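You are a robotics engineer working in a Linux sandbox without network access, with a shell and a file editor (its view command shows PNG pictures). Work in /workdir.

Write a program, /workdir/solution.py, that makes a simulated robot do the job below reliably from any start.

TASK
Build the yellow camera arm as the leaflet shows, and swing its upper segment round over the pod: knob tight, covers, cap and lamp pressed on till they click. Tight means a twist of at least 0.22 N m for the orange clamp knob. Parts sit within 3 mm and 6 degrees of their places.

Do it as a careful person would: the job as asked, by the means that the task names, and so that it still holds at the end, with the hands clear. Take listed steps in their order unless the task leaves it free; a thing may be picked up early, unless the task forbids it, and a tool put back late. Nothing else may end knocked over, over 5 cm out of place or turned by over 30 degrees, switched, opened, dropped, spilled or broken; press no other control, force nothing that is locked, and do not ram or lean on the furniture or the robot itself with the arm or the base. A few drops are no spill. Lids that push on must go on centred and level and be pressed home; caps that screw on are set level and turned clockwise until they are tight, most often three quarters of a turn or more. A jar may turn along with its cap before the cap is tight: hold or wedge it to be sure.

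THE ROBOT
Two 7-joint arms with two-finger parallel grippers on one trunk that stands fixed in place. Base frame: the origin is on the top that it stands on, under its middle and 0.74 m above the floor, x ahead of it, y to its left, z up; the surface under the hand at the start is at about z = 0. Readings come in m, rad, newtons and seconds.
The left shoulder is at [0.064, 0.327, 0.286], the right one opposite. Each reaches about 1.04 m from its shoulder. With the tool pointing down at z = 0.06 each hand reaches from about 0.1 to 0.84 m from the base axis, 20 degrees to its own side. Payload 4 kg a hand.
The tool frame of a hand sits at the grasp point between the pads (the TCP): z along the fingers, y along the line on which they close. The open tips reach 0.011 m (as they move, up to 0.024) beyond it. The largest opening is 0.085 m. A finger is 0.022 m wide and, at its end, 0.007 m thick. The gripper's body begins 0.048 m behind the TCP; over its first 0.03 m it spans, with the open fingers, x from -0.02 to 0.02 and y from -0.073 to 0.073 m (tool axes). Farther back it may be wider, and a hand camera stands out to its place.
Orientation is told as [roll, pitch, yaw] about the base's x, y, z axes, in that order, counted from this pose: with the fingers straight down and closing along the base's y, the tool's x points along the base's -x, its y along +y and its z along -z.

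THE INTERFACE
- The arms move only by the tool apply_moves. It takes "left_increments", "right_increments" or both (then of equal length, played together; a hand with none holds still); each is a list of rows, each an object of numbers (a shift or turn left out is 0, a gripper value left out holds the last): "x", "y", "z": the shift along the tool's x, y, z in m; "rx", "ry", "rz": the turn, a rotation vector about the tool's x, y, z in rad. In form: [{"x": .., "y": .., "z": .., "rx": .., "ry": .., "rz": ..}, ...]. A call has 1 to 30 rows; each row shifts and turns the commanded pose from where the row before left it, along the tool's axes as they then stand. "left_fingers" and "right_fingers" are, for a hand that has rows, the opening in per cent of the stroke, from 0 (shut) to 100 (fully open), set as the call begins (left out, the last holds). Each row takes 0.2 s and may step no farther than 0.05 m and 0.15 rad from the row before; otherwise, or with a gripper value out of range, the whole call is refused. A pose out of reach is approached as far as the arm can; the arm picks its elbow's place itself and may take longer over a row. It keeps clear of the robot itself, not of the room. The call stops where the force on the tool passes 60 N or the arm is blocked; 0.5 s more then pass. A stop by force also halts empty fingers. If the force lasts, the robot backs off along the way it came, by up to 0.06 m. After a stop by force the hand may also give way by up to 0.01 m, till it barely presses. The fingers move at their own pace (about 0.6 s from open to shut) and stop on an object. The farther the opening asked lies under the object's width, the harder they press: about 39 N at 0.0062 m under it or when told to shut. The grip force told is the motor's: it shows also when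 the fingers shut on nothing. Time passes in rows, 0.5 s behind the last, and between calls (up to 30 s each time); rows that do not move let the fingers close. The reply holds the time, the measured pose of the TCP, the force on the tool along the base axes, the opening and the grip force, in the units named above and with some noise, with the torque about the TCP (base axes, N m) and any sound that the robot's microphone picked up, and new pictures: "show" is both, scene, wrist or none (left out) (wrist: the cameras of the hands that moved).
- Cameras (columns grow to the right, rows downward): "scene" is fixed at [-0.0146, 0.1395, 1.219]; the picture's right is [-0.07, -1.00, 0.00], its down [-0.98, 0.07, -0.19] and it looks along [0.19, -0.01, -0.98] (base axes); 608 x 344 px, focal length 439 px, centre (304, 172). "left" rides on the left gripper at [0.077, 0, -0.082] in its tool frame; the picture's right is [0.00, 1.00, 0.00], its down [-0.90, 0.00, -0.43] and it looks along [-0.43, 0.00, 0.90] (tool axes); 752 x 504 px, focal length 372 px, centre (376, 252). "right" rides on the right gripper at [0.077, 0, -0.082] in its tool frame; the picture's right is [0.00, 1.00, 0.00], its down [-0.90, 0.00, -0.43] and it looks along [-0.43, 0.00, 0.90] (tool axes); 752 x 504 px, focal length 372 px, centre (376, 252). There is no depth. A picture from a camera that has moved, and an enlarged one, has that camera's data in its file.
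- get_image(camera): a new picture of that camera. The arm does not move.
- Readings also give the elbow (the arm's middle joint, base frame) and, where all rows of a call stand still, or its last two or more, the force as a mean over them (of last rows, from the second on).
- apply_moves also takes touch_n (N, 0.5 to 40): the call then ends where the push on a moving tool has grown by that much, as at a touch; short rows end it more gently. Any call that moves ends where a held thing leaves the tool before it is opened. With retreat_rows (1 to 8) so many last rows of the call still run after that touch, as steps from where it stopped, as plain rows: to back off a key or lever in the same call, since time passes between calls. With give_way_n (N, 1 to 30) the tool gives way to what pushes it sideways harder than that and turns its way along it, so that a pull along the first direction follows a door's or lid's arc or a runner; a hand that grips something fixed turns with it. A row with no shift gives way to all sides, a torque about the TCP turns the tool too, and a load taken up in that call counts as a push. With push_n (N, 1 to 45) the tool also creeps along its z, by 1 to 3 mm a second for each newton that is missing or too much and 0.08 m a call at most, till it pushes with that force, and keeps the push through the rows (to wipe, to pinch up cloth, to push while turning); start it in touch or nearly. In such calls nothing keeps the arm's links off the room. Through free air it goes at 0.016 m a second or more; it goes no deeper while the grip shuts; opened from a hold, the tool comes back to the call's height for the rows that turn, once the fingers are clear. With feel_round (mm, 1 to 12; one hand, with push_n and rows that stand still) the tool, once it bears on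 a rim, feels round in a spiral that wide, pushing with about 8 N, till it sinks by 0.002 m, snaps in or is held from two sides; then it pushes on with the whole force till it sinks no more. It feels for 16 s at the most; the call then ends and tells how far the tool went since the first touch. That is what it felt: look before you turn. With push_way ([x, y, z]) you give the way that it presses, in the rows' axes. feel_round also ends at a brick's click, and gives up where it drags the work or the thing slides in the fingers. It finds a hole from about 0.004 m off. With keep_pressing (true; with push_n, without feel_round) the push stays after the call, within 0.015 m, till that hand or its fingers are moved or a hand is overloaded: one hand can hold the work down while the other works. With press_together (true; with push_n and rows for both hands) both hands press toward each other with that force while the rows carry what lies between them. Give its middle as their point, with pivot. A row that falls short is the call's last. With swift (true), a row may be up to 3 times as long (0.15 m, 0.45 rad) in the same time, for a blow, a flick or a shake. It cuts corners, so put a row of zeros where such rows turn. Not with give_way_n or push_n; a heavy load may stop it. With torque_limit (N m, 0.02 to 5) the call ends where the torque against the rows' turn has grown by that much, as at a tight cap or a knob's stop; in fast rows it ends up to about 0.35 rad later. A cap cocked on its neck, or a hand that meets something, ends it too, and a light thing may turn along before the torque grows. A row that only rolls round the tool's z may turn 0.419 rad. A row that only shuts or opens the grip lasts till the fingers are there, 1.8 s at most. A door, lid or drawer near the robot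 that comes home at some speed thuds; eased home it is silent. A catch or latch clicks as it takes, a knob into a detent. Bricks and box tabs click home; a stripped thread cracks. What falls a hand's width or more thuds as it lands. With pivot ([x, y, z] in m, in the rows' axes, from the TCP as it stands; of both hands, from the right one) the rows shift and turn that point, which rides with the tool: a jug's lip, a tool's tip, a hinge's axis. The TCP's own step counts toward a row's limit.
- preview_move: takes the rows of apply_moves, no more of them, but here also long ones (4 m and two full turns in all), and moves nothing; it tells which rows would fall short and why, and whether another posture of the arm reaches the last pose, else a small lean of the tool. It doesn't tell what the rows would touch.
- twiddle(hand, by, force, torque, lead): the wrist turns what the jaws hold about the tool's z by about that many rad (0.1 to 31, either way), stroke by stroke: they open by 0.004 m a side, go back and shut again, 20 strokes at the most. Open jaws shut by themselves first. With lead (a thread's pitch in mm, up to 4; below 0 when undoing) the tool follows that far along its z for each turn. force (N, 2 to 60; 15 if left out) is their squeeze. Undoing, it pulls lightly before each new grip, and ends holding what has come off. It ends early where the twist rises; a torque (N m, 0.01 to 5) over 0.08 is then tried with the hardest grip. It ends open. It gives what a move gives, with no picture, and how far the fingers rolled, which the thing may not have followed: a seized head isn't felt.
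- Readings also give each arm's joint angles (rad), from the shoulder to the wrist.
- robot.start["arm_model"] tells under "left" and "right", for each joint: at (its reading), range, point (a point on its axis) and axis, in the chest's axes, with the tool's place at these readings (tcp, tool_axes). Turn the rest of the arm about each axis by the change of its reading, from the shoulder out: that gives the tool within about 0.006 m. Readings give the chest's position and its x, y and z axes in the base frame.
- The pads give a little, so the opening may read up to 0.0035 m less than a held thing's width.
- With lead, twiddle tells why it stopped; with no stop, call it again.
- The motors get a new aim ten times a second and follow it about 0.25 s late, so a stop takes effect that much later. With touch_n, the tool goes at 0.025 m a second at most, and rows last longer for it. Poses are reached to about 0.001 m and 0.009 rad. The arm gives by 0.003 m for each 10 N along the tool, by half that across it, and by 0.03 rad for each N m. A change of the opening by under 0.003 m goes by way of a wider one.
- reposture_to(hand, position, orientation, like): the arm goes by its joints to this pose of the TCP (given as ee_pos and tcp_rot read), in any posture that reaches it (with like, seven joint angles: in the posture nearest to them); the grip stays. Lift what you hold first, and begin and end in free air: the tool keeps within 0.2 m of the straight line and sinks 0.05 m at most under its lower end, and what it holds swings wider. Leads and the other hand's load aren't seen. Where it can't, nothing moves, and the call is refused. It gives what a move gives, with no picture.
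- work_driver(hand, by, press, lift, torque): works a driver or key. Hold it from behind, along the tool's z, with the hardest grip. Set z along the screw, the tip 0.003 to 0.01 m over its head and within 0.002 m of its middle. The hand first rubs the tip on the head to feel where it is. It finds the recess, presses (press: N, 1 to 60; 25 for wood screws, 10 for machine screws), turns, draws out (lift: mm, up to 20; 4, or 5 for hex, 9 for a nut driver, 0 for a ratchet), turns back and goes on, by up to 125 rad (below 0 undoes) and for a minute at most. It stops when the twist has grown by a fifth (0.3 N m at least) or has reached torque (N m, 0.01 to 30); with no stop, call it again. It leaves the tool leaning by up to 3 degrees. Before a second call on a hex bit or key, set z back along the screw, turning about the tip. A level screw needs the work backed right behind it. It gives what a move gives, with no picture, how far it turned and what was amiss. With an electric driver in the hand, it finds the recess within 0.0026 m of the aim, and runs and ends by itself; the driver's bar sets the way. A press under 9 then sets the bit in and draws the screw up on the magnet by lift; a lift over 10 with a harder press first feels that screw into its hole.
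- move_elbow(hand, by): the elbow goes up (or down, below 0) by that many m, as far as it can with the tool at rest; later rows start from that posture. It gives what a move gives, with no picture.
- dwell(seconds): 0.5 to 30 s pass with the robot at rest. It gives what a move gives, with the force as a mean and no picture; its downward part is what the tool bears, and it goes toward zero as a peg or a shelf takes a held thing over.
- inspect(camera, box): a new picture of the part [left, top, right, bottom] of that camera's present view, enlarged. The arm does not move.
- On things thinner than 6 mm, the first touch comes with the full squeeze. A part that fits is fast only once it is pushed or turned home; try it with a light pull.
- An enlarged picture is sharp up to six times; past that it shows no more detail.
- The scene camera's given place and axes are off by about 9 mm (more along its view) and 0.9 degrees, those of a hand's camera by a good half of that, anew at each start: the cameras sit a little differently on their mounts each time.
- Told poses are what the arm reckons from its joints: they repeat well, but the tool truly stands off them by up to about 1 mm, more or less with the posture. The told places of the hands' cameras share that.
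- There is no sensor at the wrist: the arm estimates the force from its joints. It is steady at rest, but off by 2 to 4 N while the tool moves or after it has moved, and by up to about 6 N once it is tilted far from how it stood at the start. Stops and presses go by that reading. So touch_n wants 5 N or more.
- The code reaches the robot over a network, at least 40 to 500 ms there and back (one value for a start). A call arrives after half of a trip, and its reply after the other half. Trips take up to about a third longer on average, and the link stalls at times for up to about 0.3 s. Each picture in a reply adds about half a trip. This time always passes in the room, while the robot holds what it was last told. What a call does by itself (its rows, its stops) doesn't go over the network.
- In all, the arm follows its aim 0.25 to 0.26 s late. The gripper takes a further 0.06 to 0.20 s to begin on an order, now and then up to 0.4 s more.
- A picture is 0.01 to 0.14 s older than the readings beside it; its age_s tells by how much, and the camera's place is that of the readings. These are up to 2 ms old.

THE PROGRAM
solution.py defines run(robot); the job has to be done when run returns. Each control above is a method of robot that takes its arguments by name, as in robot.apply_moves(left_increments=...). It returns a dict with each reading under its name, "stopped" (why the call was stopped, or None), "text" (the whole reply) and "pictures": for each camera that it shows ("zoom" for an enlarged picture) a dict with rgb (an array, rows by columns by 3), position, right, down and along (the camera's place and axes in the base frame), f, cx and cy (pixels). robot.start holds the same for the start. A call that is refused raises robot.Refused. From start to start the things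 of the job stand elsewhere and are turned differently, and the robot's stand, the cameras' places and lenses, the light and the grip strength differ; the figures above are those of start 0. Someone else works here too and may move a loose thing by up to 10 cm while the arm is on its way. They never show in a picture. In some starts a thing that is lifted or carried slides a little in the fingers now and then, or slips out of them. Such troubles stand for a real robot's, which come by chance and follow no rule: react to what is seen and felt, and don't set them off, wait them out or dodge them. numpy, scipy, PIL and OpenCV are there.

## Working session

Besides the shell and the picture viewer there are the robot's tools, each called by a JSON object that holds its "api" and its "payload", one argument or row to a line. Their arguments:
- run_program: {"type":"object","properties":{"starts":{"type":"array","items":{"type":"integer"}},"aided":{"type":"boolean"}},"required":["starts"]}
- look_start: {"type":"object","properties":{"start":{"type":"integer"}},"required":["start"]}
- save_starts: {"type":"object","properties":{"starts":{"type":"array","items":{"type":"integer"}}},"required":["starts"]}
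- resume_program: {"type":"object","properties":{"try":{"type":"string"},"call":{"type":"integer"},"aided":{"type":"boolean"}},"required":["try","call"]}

Start 0 reads:
time: 0.0
left_ee_pos: [0.4406, 0.3185, 0.3599]
left_tcp_rot: [0.0, -0.002, 0.002]
left_ft_force: [0.0, 0.0, 0.0]
left_ft_torque: [0.0, 0.0, 0.0]
left_width: 0.0853
left_gripper_force: 0.1
left_joint angles: [2.203, -0.712, 1.33, 1.538, 0.702, 1.752, 2.347]
left_elbow: [0.2281, 0.5419, 0.6079]
right_ee_pos: [0.3683, -0.0758, 0.4154]
right_tcp_rot: [0.0, 0.0, 0.0]
right_ft_force: [0.0, 0.0, 0.0]
right_ft_torque: [0.0, 0.0, 0.0]
right_width: 0.0853
right_gripper_force: 0.1
right_joint angles: [0.681, 0.206, -0.007, 1.278, 0.002, 1.656, 2.454]
right_elbow: [0.131, -0.28, 0.698]
chest position: [-0.0001, 0.0002, 0.286]
chest axes: [[1.0, 0.0004, 0.0], [-0.0004, 1.0, 0.0], [0.0, 0.0, 1.0]]
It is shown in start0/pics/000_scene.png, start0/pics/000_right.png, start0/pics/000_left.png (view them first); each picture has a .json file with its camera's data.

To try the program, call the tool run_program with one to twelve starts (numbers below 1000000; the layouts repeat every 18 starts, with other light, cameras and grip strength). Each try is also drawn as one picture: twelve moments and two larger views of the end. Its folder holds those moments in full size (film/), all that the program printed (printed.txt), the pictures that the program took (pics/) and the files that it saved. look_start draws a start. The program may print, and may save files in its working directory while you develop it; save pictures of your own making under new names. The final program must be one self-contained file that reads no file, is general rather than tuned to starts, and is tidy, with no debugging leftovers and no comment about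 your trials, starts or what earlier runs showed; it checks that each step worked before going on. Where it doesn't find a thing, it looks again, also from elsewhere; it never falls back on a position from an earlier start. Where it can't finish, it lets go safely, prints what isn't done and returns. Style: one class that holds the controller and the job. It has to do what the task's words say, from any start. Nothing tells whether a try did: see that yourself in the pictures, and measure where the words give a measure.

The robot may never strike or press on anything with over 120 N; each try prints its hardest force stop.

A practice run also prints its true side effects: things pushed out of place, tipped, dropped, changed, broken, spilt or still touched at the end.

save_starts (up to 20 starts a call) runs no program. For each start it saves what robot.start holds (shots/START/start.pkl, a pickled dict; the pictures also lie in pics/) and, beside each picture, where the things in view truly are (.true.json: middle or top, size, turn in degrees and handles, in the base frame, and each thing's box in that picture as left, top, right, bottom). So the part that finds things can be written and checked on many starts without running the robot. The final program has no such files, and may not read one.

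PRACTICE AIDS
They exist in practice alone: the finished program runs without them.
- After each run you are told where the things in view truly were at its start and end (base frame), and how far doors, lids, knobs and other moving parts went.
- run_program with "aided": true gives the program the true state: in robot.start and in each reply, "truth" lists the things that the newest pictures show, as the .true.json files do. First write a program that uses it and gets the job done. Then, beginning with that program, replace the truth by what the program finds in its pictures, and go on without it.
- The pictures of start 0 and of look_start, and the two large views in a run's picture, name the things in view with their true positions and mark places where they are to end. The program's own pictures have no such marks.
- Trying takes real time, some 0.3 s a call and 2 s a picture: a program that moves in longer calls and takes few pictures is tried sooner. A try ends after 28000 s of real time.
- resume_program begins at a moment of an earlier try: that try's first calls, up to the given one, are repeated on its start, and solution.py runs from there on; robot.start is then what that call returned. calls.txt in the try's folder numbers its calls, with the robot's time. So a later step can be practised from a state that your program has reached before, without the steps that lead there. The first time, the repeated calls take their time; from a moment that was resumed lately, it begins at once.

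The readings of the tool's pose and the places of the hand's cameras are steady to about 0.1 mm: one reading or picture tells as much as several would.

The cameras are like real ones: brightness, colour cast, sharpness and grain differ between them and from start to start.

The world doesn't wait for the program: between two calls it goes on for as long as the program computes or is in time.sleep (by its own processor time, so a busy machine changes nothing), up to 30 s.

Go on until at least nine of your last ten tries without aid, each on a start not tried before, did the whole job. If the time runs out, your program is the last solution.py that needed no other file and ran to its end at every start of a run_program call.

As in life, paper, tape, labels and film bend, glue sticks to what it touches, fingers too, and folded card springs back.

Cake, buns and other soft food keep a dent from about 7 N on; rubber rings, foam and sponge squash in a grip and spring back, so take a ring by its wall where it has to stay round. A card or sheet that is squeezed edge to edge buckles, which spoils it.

```bash
cd /workdir; ls -laR . | head -50; cat start0/pics/*.json; nproc; free -g; python3 -V
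```

```text
.:
total 16
drwxr-xr-x  4 agent agent 4096 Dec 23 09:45 .
drwxr-xr-x 22 root  root  4096 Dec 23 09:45 ..
drwxr-xr-x  2 agent agent 4096 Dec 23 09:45 pics
drwxr-xr-x  3 agent agent 4096 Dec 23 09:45 start0

./pics:
total 8
drwxr-xr-x 2 agent agent 4096 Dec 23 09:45 .
drwxr-xr-x 4 agent agent 4096 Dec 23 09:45 ..

./start0:
total 12
drwxr-xr-x 3 agent agent 4096 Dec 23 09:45 .
drwxr-xr-x 4 agent agent 4096 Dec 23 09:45 ..
drwxr-xr-x 2 agent agent 4096 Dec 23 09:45 pics

./start0/pics:
total 1356
drwxr-xr-x 2 agent agent   4096 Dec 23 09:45 .
drwxr-xr-x 3 agent agent   4096 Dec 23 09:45 ..
-rw-r--r-- 1 agent agent    197 Jan  1  1970 000_left.json
-rw-r--r-- 1 agent agent 564501 Jan  1  1970 000_left.png
-rw-r--r-- 1 agent agent    192 Jan  1  1970 000_right.json
-rw-r--r-- 1 agent agent 451946 Jan  1  1970 000_right.png
-rw-r--r-- 1 agent agent    199 Jan  1  1970 000_scene.json
-rw-r--r-- 1 agent agent 344984 Jan  1  1970 000_scene.png
{"position": [0.3632, 0.3179, 0.4415], "right": [-0.0003, 1.0, -0.0006], "down": [0.9025, 0.0005, 0.4307], "along": [0.4307, -0.0003, -0.9025], "f": 372.5, "cx": 376.0, "cy": 252.0, "age_s": 0.027}{"position": [0.2906, -0.0761, 0.497], "right": [0.0007, 1.0, 0.0003], "down": [0.9028, -0.0008, 0.43], "along": [0.43, -0.0001, -0.9028], "f": 372.5, "cx": 376.0, "cy": 252.0, "age_s": 0.033}{"position": [-0.0146, 0.1395, 1.219], "right": [-0.0733, -0.9973, 0.0], "down": [-0.9793, 0.0719, -0.1892], "along": [0.1887, -0.0139, -0.9819], "f": 439.3, "cx": 304.0, "cy": 172.0, "age_s": 0.016}2
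               total        used        free      shared  buff/cache   available
Mem:               3           0           3           0           0           3
Swap:              0           0           0
Python 3.13.15
```

View /workdir/start0/pics/000_scene.png

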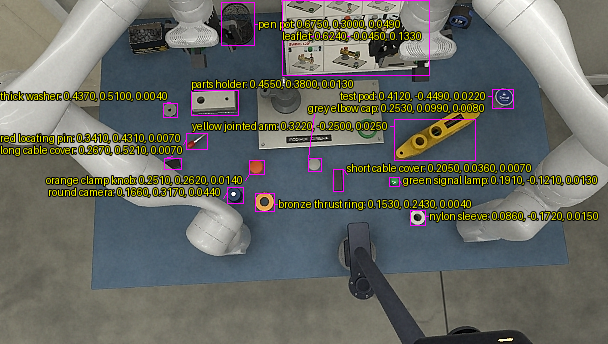

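View /workdir/start0/pics/000_right.png

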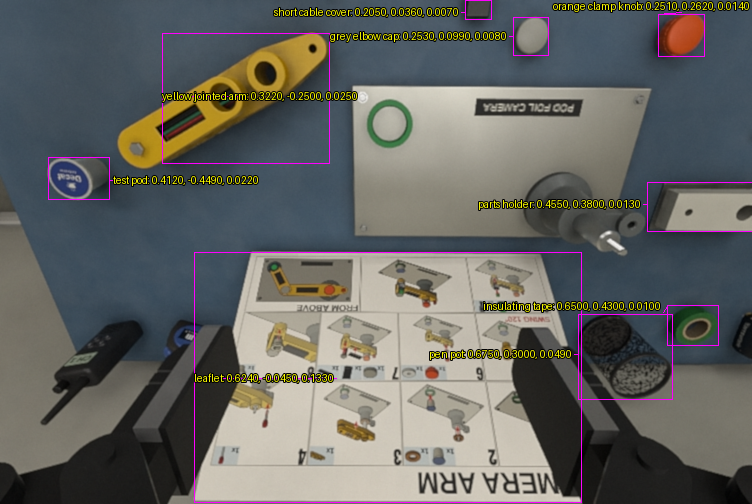

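View /workdir/start0/pics/000_left.png

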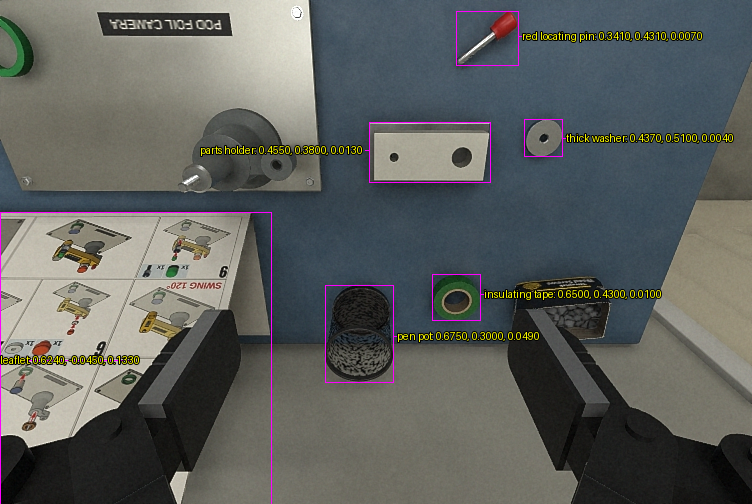

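{"api": "save_starts", "payload": {
  "starts": [0,1,2,3,4,5,6,7,8,9,10,11,12,13,14,15,16,17]
}}

```text
shots/0: start.pkl, pics/000_scene.true.json, pics/000_right.true.json, pics/000_left.true.json
shots/1: start.pkl, pics/000_scene.true.json, pics/000_right.true.json, pics/000_left.true.json
shots/2: start.pkl, pics/000_scene.true.json, pics/000_right.true.json, pics/000_left.true.json
shots/3: start.pkl, pics/000_scene.true.json, pics/000_right.true.json, pics/000_left.true.json
shots/4: start.pkl, pics/000_scene.true.json, pics/000_right.true.json, pics/000_left.true.json
shots/5: start.pkl, pics/000_scene.true.json, pics/000_right.true.json, pics/000_left.true.json
shots/6: start.pkl, pics/000_scene.true.json, pics/000_right.true.json, pics/000_left.true.json
shots/7: start.pkl, pics/000_scene.true.json, pics/000_right.true.json, pics/000_left.true.json
shots/8: start.pkl, pics/000_scene.true.json, pics/000_right.true.json, pics/000_left.true.json
shots/9: start.pkl, pics/000_scene.true.json, pics/000_right.true.json, pics/000_left.true.json
shots/10: start.pkl, pics/000_scene.true.json, pics/000_right.true.json, pics/000_left.true.json
shots/11: start.pkl, pics/000_scene.true.json, pics/000_right.true.json, pics/000_left.true.json
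shots/12: start.pkl, pics/000_scene.true.json, pics/000_right.true.json, pics/000_left.true.json
shots/13: start.pkl, pics/000_scene.true.json, pics/000_right.true.json, pics/000_left.true.json
shots/14: start.pkl, pics/000_scene.true.json, pics/000_right.true.json, pics/000_left.true.json
shots/15: start.pkl, pics/000_scene.true.json, pics/000_right.true.json, pics/000_left.true.json
shots/16: start.pkl, pics/000_scene.true.json, pics/000_right.true.json, pics/000_left.true.json
shots/17: start.pkl, pics/000_scene.true.json, pics/000_right.true.json, pics/000_left.true.json
```

{"api": "look_start", "payload": {
  "start": 1
}}

```text
time: 0.0
left_ee_pos: [0.4159, 0.3495, 0.3827]
left_tcp_rot: [-0.004, -0.002, 0.002]
left_ft_force: [0.0, 0.0, 0.0]
left_ft_torque: [0.0, 0.0, 0.0]
left_width: 0.0853
left_gripper_force: 0.0
left_joint angles: [1.984, -0.55, 1.374, 1.538, 0.541, 1.698, 2.574]
left_elbow: [0.156, 0.5221, 0.6481]
right_ee_pos: [0.3735, -0.0414, 0.3561]
right_tcp_rot: [0.002, 0.0, 0.0]
right_ft_force: [0.0, 0.0, 0.0]
right_ft_torque: [0.0, 0.0, 0.0]
right_width: 0.0853
right_gripper_force: 0.0
right_joint angles: [0.728, 0.271, -0.016, 1.381, 0.003, 1.489, 2.398]
right_elbow: [0.1479, -0.2591, 0.691]
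chest position: [0.0002, -0.0, 0.2858]
chest axes: [[1.0, 0.0, 0.0], [0.0, 1.0, 0.0], [0.0, 0.0, 1.0]]
pictures: runs/002_start1/pics/000_scene.png, runs/002_start1/pics/000_right.png, runs/002_start1/pics/000_left.png
```

```bash
cd /workdir; cat shots/0/pics/000_scene.true.json; echo; cat shots/0/pics/000_right.true.json; echo; python3 -c "
import pickle
s=pickle.load(open('shots/0/start.pkl','rb'))
for k,v in s.items():
    if k=='pictures':
        for c,p in v.items(): print(c,{a:(b if a!='rgb' else b.shape) for a,b in p.items()})
    else: print(k,repr(v))
"; pip list 2>/dev/null
```

```text
{"time_s": 0.0, "things": [{"name": "bronze thrust ring", "centre": [0.153, 0.243, 0.004], "size": [0.05, 0.05, 0.008], "yaw": 167.0, "tilt": 0, "foot_top_z": [0.0, 0.008], "box": [255, 193, 274, 211]}, {"name": "yellow jointed arm", "centre": [0.322, -0.25, 0.025], "size": [0.263, 0.051, 0.05], "yaw": -63.0, "tilt": 0, "foot_top_z": [0.0, 0.05], "box": [394, 119, 475, 160]}, {"name": "red locating pin", "centre": [0.341, 0.431, 0.007], "size": [0.018, 0.018, 0.064], "yaw": -141.0, "tilt": 84, "foot_top_z": [-0.006, 0.021], "box": [186, 133, 207, 149]}, {"name": "test pod", "centre": [0.412, -0.449, 0.022], "size": [0.05, 0.05, 0.045], "yaw": -97.0, "tilt": 0, "foot_top_z": [0.0, 0.045], "box": [492, 89, 513, 108]}, {"name": "thick washer", "centre": [0.437, 0.51, 0.004], "size": [0.037, 0.037, 0.008], "yaw": -132.0, "tilt": 0, "foot_top_z": [0.0, 0.008], "box": [163, 103, 177, 117]}, {"name": "nylon sleeve", "centre": [0.086, -0.172, 0.015], "size": [0.039, 0.039, 0.03], "yaw": 97.0, "tilt": 0, "foot_top_z": [0.0, 0.03], "box": [410, 210, 425, 225]}, {"name": "round camera", "centre": [0.166, 0.317, 0.044], "size": [0.038, 0.038, 0.088], "yaw": 138.0, "tilt": 0, "foot_top_z":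 [0.0, 0.088], "box": [227, 187, 243, 203]}, {"name": "orange clamp knob", "centre": [0.251, 0.262, 0.014], "size": [0.039, 0.039, 0.027], "yaw": 94.0, "tilt": 0, "foot_top_z": [0.0, 0.027], "box": [249, 160, 264, 174]}, {"name": "long cable cover", "centre": [0.267, 0.521, 0.007], "size": [0.086, 0.026, 0.013], "yaw": -76.0, "tilt": 0, "foot_top_z": [0.0, 0.013], "box": [164, 158, 181, 169]}, {"name": "short cable cover", "centre": [0.205, 0.036, 0.007], "size": [0.062, 0.026, 0.013], "yaw": -1.0, "tilt": 0, "foot_top_z": [0.0, 0.013], "box": [333, 169, 343, 191]}, {"name": "grey elbow cap", "centre": [0.253, 0.099, 0.008], "size": [0.036, 0.036, 0.015], "yaw": -119.0, "tilt": 0, "foot_top_z": [0.0, 0.015], "box": [308, 158, 321, 171]}, {"name": "green signal lamp", "centre": [0.191, -0.121, 0.013], "size": [0.024, 0.024, 0.026], "yaw": 177.0, "tilt": 0, "foot_top_z": [0.0, 0.026], "box": [389, 177, 399, 186]}, {"name": "parts holder", "centre": [0.455, 0.38, 0.013], "size": [0.136, 0.068, 0.026], "yaw": -90.0, "tilt": 0, "foot_top_z": [0.0, 0.026], "box": [191, 90, 238, 115]}, {"name": "pen pot", "centre": [0.675, 0.3, 0.049], "size": [0.08, 0.08, 0.098], "yaw": -90.0, "tilt": 0, "foot_top_z": [0.0, 0.098], "box": [221, 2, 254, 45]}, {"name": "leaflet", "centre": [0.624, -0.045, 0.133], "size": [0.42, 0.193, 0.265], "yaw": -90.0, "tilt": 0, "foot_top_z": [0.0, 0.265], "box": [282, 0, 429, 75]}, {"name": "insulating tape", "centre": [0.65, 0.43, 0.01], "size": [0.062, 0.062, 0.019], "yaw": -90.0, "tilt": 0, "foot_top_z": [0.0, 0.019]}]}
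{"time_s": 0.0, "things": [{"name": "bronze thrust ring", "centre": [0.153, 0.243, 0.004], "size": [0.05, 0.05, 0.008], "yaw": 167.0, "tilt": 0, "foot_top_z": [0.0, 0.008]}, {"name": "yellow jointed arm", "centre": [0.322, -0.25, 0.025], "size": [0.263, 0.051, 0.05], "yaw": -63.0, "tilt": 0, "foot_top_z": [0.0, 0.05], "box": [162, 33, 329, 163]}, {"name": "red locating pin", "centre": [0.341, 0.431, 0.007], "size": [0.018, 0.018, 0.064], "yaw": -141.0, "tilt": 84, "foot_top_z": [-0.006, 0.021]}, {"name": "test pod", "centre": [0.412, -0.449, 0.022], "size": [0.05, 0.05, 0.045], "yaw": -97.0, "tilt": 0, "foot_top_z": [0.0, 0.045], "box": [48, 157, 109, 199]}, {"name": "thick washer", "centre": [0.437, 0.51, 0.004], "size": [0.037, 0.037, 0.008], "yaw": -132.0, "tilt": 0, "foot_top_z": [0.0, 0.008]}, {"name": "nylon sleeve", "centre": [0.086, -0.172, 0.015], "size": [0.039, 0.039, 0.03], "yaw": 97.0, "tilt": 0, "foot_top_z": [0.0, 0.03]}, {"name": "round camera", "centre": [0.166, 0.317, 0.044], "size": [0.038, 0.038, 0.088], "yaw": 138.0, "tilt": 0, "foot_top_z": [0.0, 0.088]}, {"name": "orange clamp knob", "centre": [0.251, 0.262, 0.014], "size": [0.039, 0.039, 0.027], "yaw": 94.0, "tilt": 0, "foot_top_z": [0.0, 0.027], "box": [658, 14, 704, 56]}, {"name": "long cable cover", "centre": [0.267, 0.521, 0.007], "size": [0.086, 0.026, 0.013], "yaw": -76.0, "tilt": 0, "foot_top_z": [0.0, 0.013]}, {"name": "short cable cover", "centre": [0.205, 0.036, 0.007], "size": [0.062, 0.026, 0.013], "yaw": -1.0, "tilt": 0, "foot_top_z": [0.0, 0.013], "box": [465, 0, 491, 19]}, {"name": "grey elbow cap", "centre": [0.253, 0.099, 0.008], "size": [0.036, 0.036, 0.015], "yaw": -119.0, "tilt": 0, "foot_top_z": [0.0, 0.015], "box": [513, 17, 548, 55]}, {"name": "green signal lamp", "centre":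 [0.191, -0.121, 0.013], "size": [0.024, 0.024, 0.026], "yaw": 177.0, "tilt": 0, "foot_top_z": [0.0, 0.026]}, {"name": "parts holder", "centre": [0.455, 0.38, 0.013], "size": [0.136, 0.068, 0.026], "yaw": -90.0, "tilt": 0, "foot_top_z": [0.0, 0.026], "box": [647, 182, 752, 231]}, {"name": "pen pot", "centre": [0.675, 0.3, 0.049], "size": [0.08, 0.08, 0.098], "yaw": -90.0, "tilt": 0, "foot_top_z": [0.0, 0.098], "box": [578, 314, 672, 399]}, {"name": "leaflet", "centre": [0.624, -0.045, 0.133], "size": [0.42, 0.193, 0.265], "yaw": -90.0, "tilt": 0, "foot_top_z": [0.0, 0.265], "box": [194, 252, 581, 502]}, {"name": "insulating tape", "centre": [0.65, 0.43, 0.01], "size": [0.062, 0.062, 0.019], "yaw": -90.0, "tilt": 0, "foot_top_z": [0.0, 0.019], "box": [667, 305, 718, 345]}]}
stopped None
text 'time: 0.0\nleft_ee_pos: [0.4406, 0.3185, 0.3599]\nleft_tcp_rot: [0.0, -0.002, 0.002]\nleft_ft_force: [0.0, 0.0, 0.0]\nleft_ft_torque: [0.0, 0.0, 0.0]\nleft_width: 0.0853\nleft_gripper_force: 0.1\nleft_joint angles: [2.203, -0.712, 1.33, 1.538, 0.702, 1.752, 2.347]\nleft_elbow: [0.2281, 0.5419, 0.6079]\nright_ee_pos: [0.3683, -0.0758, 0.4154]\nright_tcp_rot: [0.0, 0.0, 0.0]\nright_ft_force: [0.0, 0.0, 0.0]\nright_ft_torque: [0.0, 0.0, 0.0]\nright_width: 0.0853\nright_gripper_force: 0.1\nright_joint angles: [0.681, 0.206, -0.007, 1.278, 0.002, 1.656, 2.454]\nright_elbow: [0.131, -0.28, 0.698]\nchest position: [-0.0001, 0.0002, 0.286]\nchest axes: [[1.0, 0.0004, 0.0], [-0.0004, 1.0, 0.0], [0.0, 0.0, 1.0]]'
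time 0.0
left_ee_pos [0.4406, 0.3185, 0.3599]
left_tcp_rot [0.0, -0.002, 0.002]
left_ft_force [0.0, 0.0, 0.0]
left_ft_torque [0.0, 0.0, 0.0]
left_width 0.0853
left_gripper_force 0.1
left_joint angles [2.203, -0.712, 1.33, 1.538, 0.702, 1.752, 2.347]
left_elbow [0.2281, 0.5419, 0.6079]
right_ee_pos [0.3683, -0.0758, 0.4154]
right_tcp_rot [0.0, 0.0, 0.0]
right_ft_force [0.0, 0.0, 0.0]
right_ft_torque [0.0, 0.0, 0.0]
right_width 0.0853
right_gripper_force 0.1
right_joint angles [0.681, 0.206, -0.007, 1.278, 0.002, 1.656, 2.454]
right_elbow [0.131, -0.28, 0.698]
chest position [-0.0001, 0.0002, 0.286]
chest axes [[1.0, 0.0004, 0.0], [-0.0004, 1.0, 0.0], [0.0, 0.0, 1.0]]
scene {'position': array([-0.0146,  0.1395,  1.219 ]), 'right': array([-0.0733, -0.9973,  0.    ]), 'down': array([-0.9793,  0.0719, -0.1892]), 'along': array([ 0.1887, -0.0139, -0.9819]), 'f': 439.3, 'cx': 304.0, 'cy': 172.0, 'age_s': 0.016, 'rgb': (344, 608, 3)}
right {'position': array([ 0.2906, -0.0761,  0.497 ]), 'right': array([7.e-04, 1.e+00, 3.e-04]), 'down': array([ 9.028e-01, -8.000e-04,  4.300e-01]), 'along': array([ 4.300e-01, -1.000e-04, -9.028e-01]), 'f': 372.5, 'cx': 376.0, 'cy': 252.0, 'age_s': 0.033, 'rgb': (504, 752, 3)}
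left {'position': array([0.3632, 0.3179, 0.4415]), 'right': array([-3.e-04,  1.e+00, -6.e-04]), 'down': array([9.025e-01, 5.000e-04, 4.307e-01]), 'along': array([ 4.307e-01, -3.000e-04, -9.025e-01]), 'f': 372.5, 'cx': 376.0, 'cy': 252.0, 'age_s': 0.027, 'rgb': (504, 752, 3)}
arm_model {'left': {'at': [2.20226, -0.71192, 1.32959, 1.53781, 0.7018, 1.75179, 2.34694], 'range': [[-3.05433, 3.05433], [-2.19911, 2.19911], [-3.05433, 3.05433], [0.03491, 2.53073], [-3.05433, 3.05433], [-2.04204, 2.04204], [-3.05433, 3.05433]], 'point': [[0.06, 0.33, -0.1283], [0.0643, 0.3268, 0.0], [0.1506, 0.434, 0.1593], [0.2278, 0.542, 0.3226], [0.3675, 0.393, 0.3644], [0.4404, 0.3185, 0.3836], [0.4404, 0.3184, 0.2161]], 'axis': [[0.0, 0.0, -1.0], [0.8071, -0.5904, 0.0], [0.3857, 0.5273, 0.7571], [0.6268, 0.4524, -0.6344], [0.6894, -0.7014, 0.181], [0.7131, 0.7011, 0.0007], [0.0012, -0.0002, -1.0]], 'slides': [False, False, False, False, False, False, False], 'tcp': [0.4406, 0.3184, 0.0741], 'tool_axes': [[-1.0, -0.0008, -0.0012], [-0.0008, 1.0, -0.0002], [0.0012, -0.0002, -1.0]]}, 'right': {'at': [0.67998, 0.20647, -0.0075, 1.27793, 0.00105, 1.65684, 2.45428], 'range': [[-3.05433, 3.05433], [-2.19911, 2.19911], [-3.05433, 3.05433], [0.03491, 2.53073], [-3.05433, 3.05433], [-2.04204, 2.04204], [-3.05433, 3.05433]], 'point': [[0.06, -0.33, -0.1283], [0.0634, -0.3342, 0.0], [0.1009, -0.312, 0.2059], [0.1304, -0.28, 0.4119], [0.2869, -0.1433, 0.4299], [0.3684, -0.0762, 0.439], [0.3683, -0.076, 0.2716]], 'axis': [[0.0, 0.0, 1.0], [-0.6288, 0.7775, 0.0], [-0.1594, -0.1289, -0.9788], [-0.6345, 0.773, 0.0015], [-0.7702, -0.632, -0.0863], [-0.6344, 0.773, 0.0004], [0.0, -0.0006, 1.0]], 'slides': [False, False, False, False, False, False, False], 'tcp': [0.3683, -0.0759, 0.1295], 'tool_axes': [[-1.0, 0.0001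, 0.0], [0.0001, 1.0, 0.0006], [0.0, 0.0006, -1.0]]}}
```

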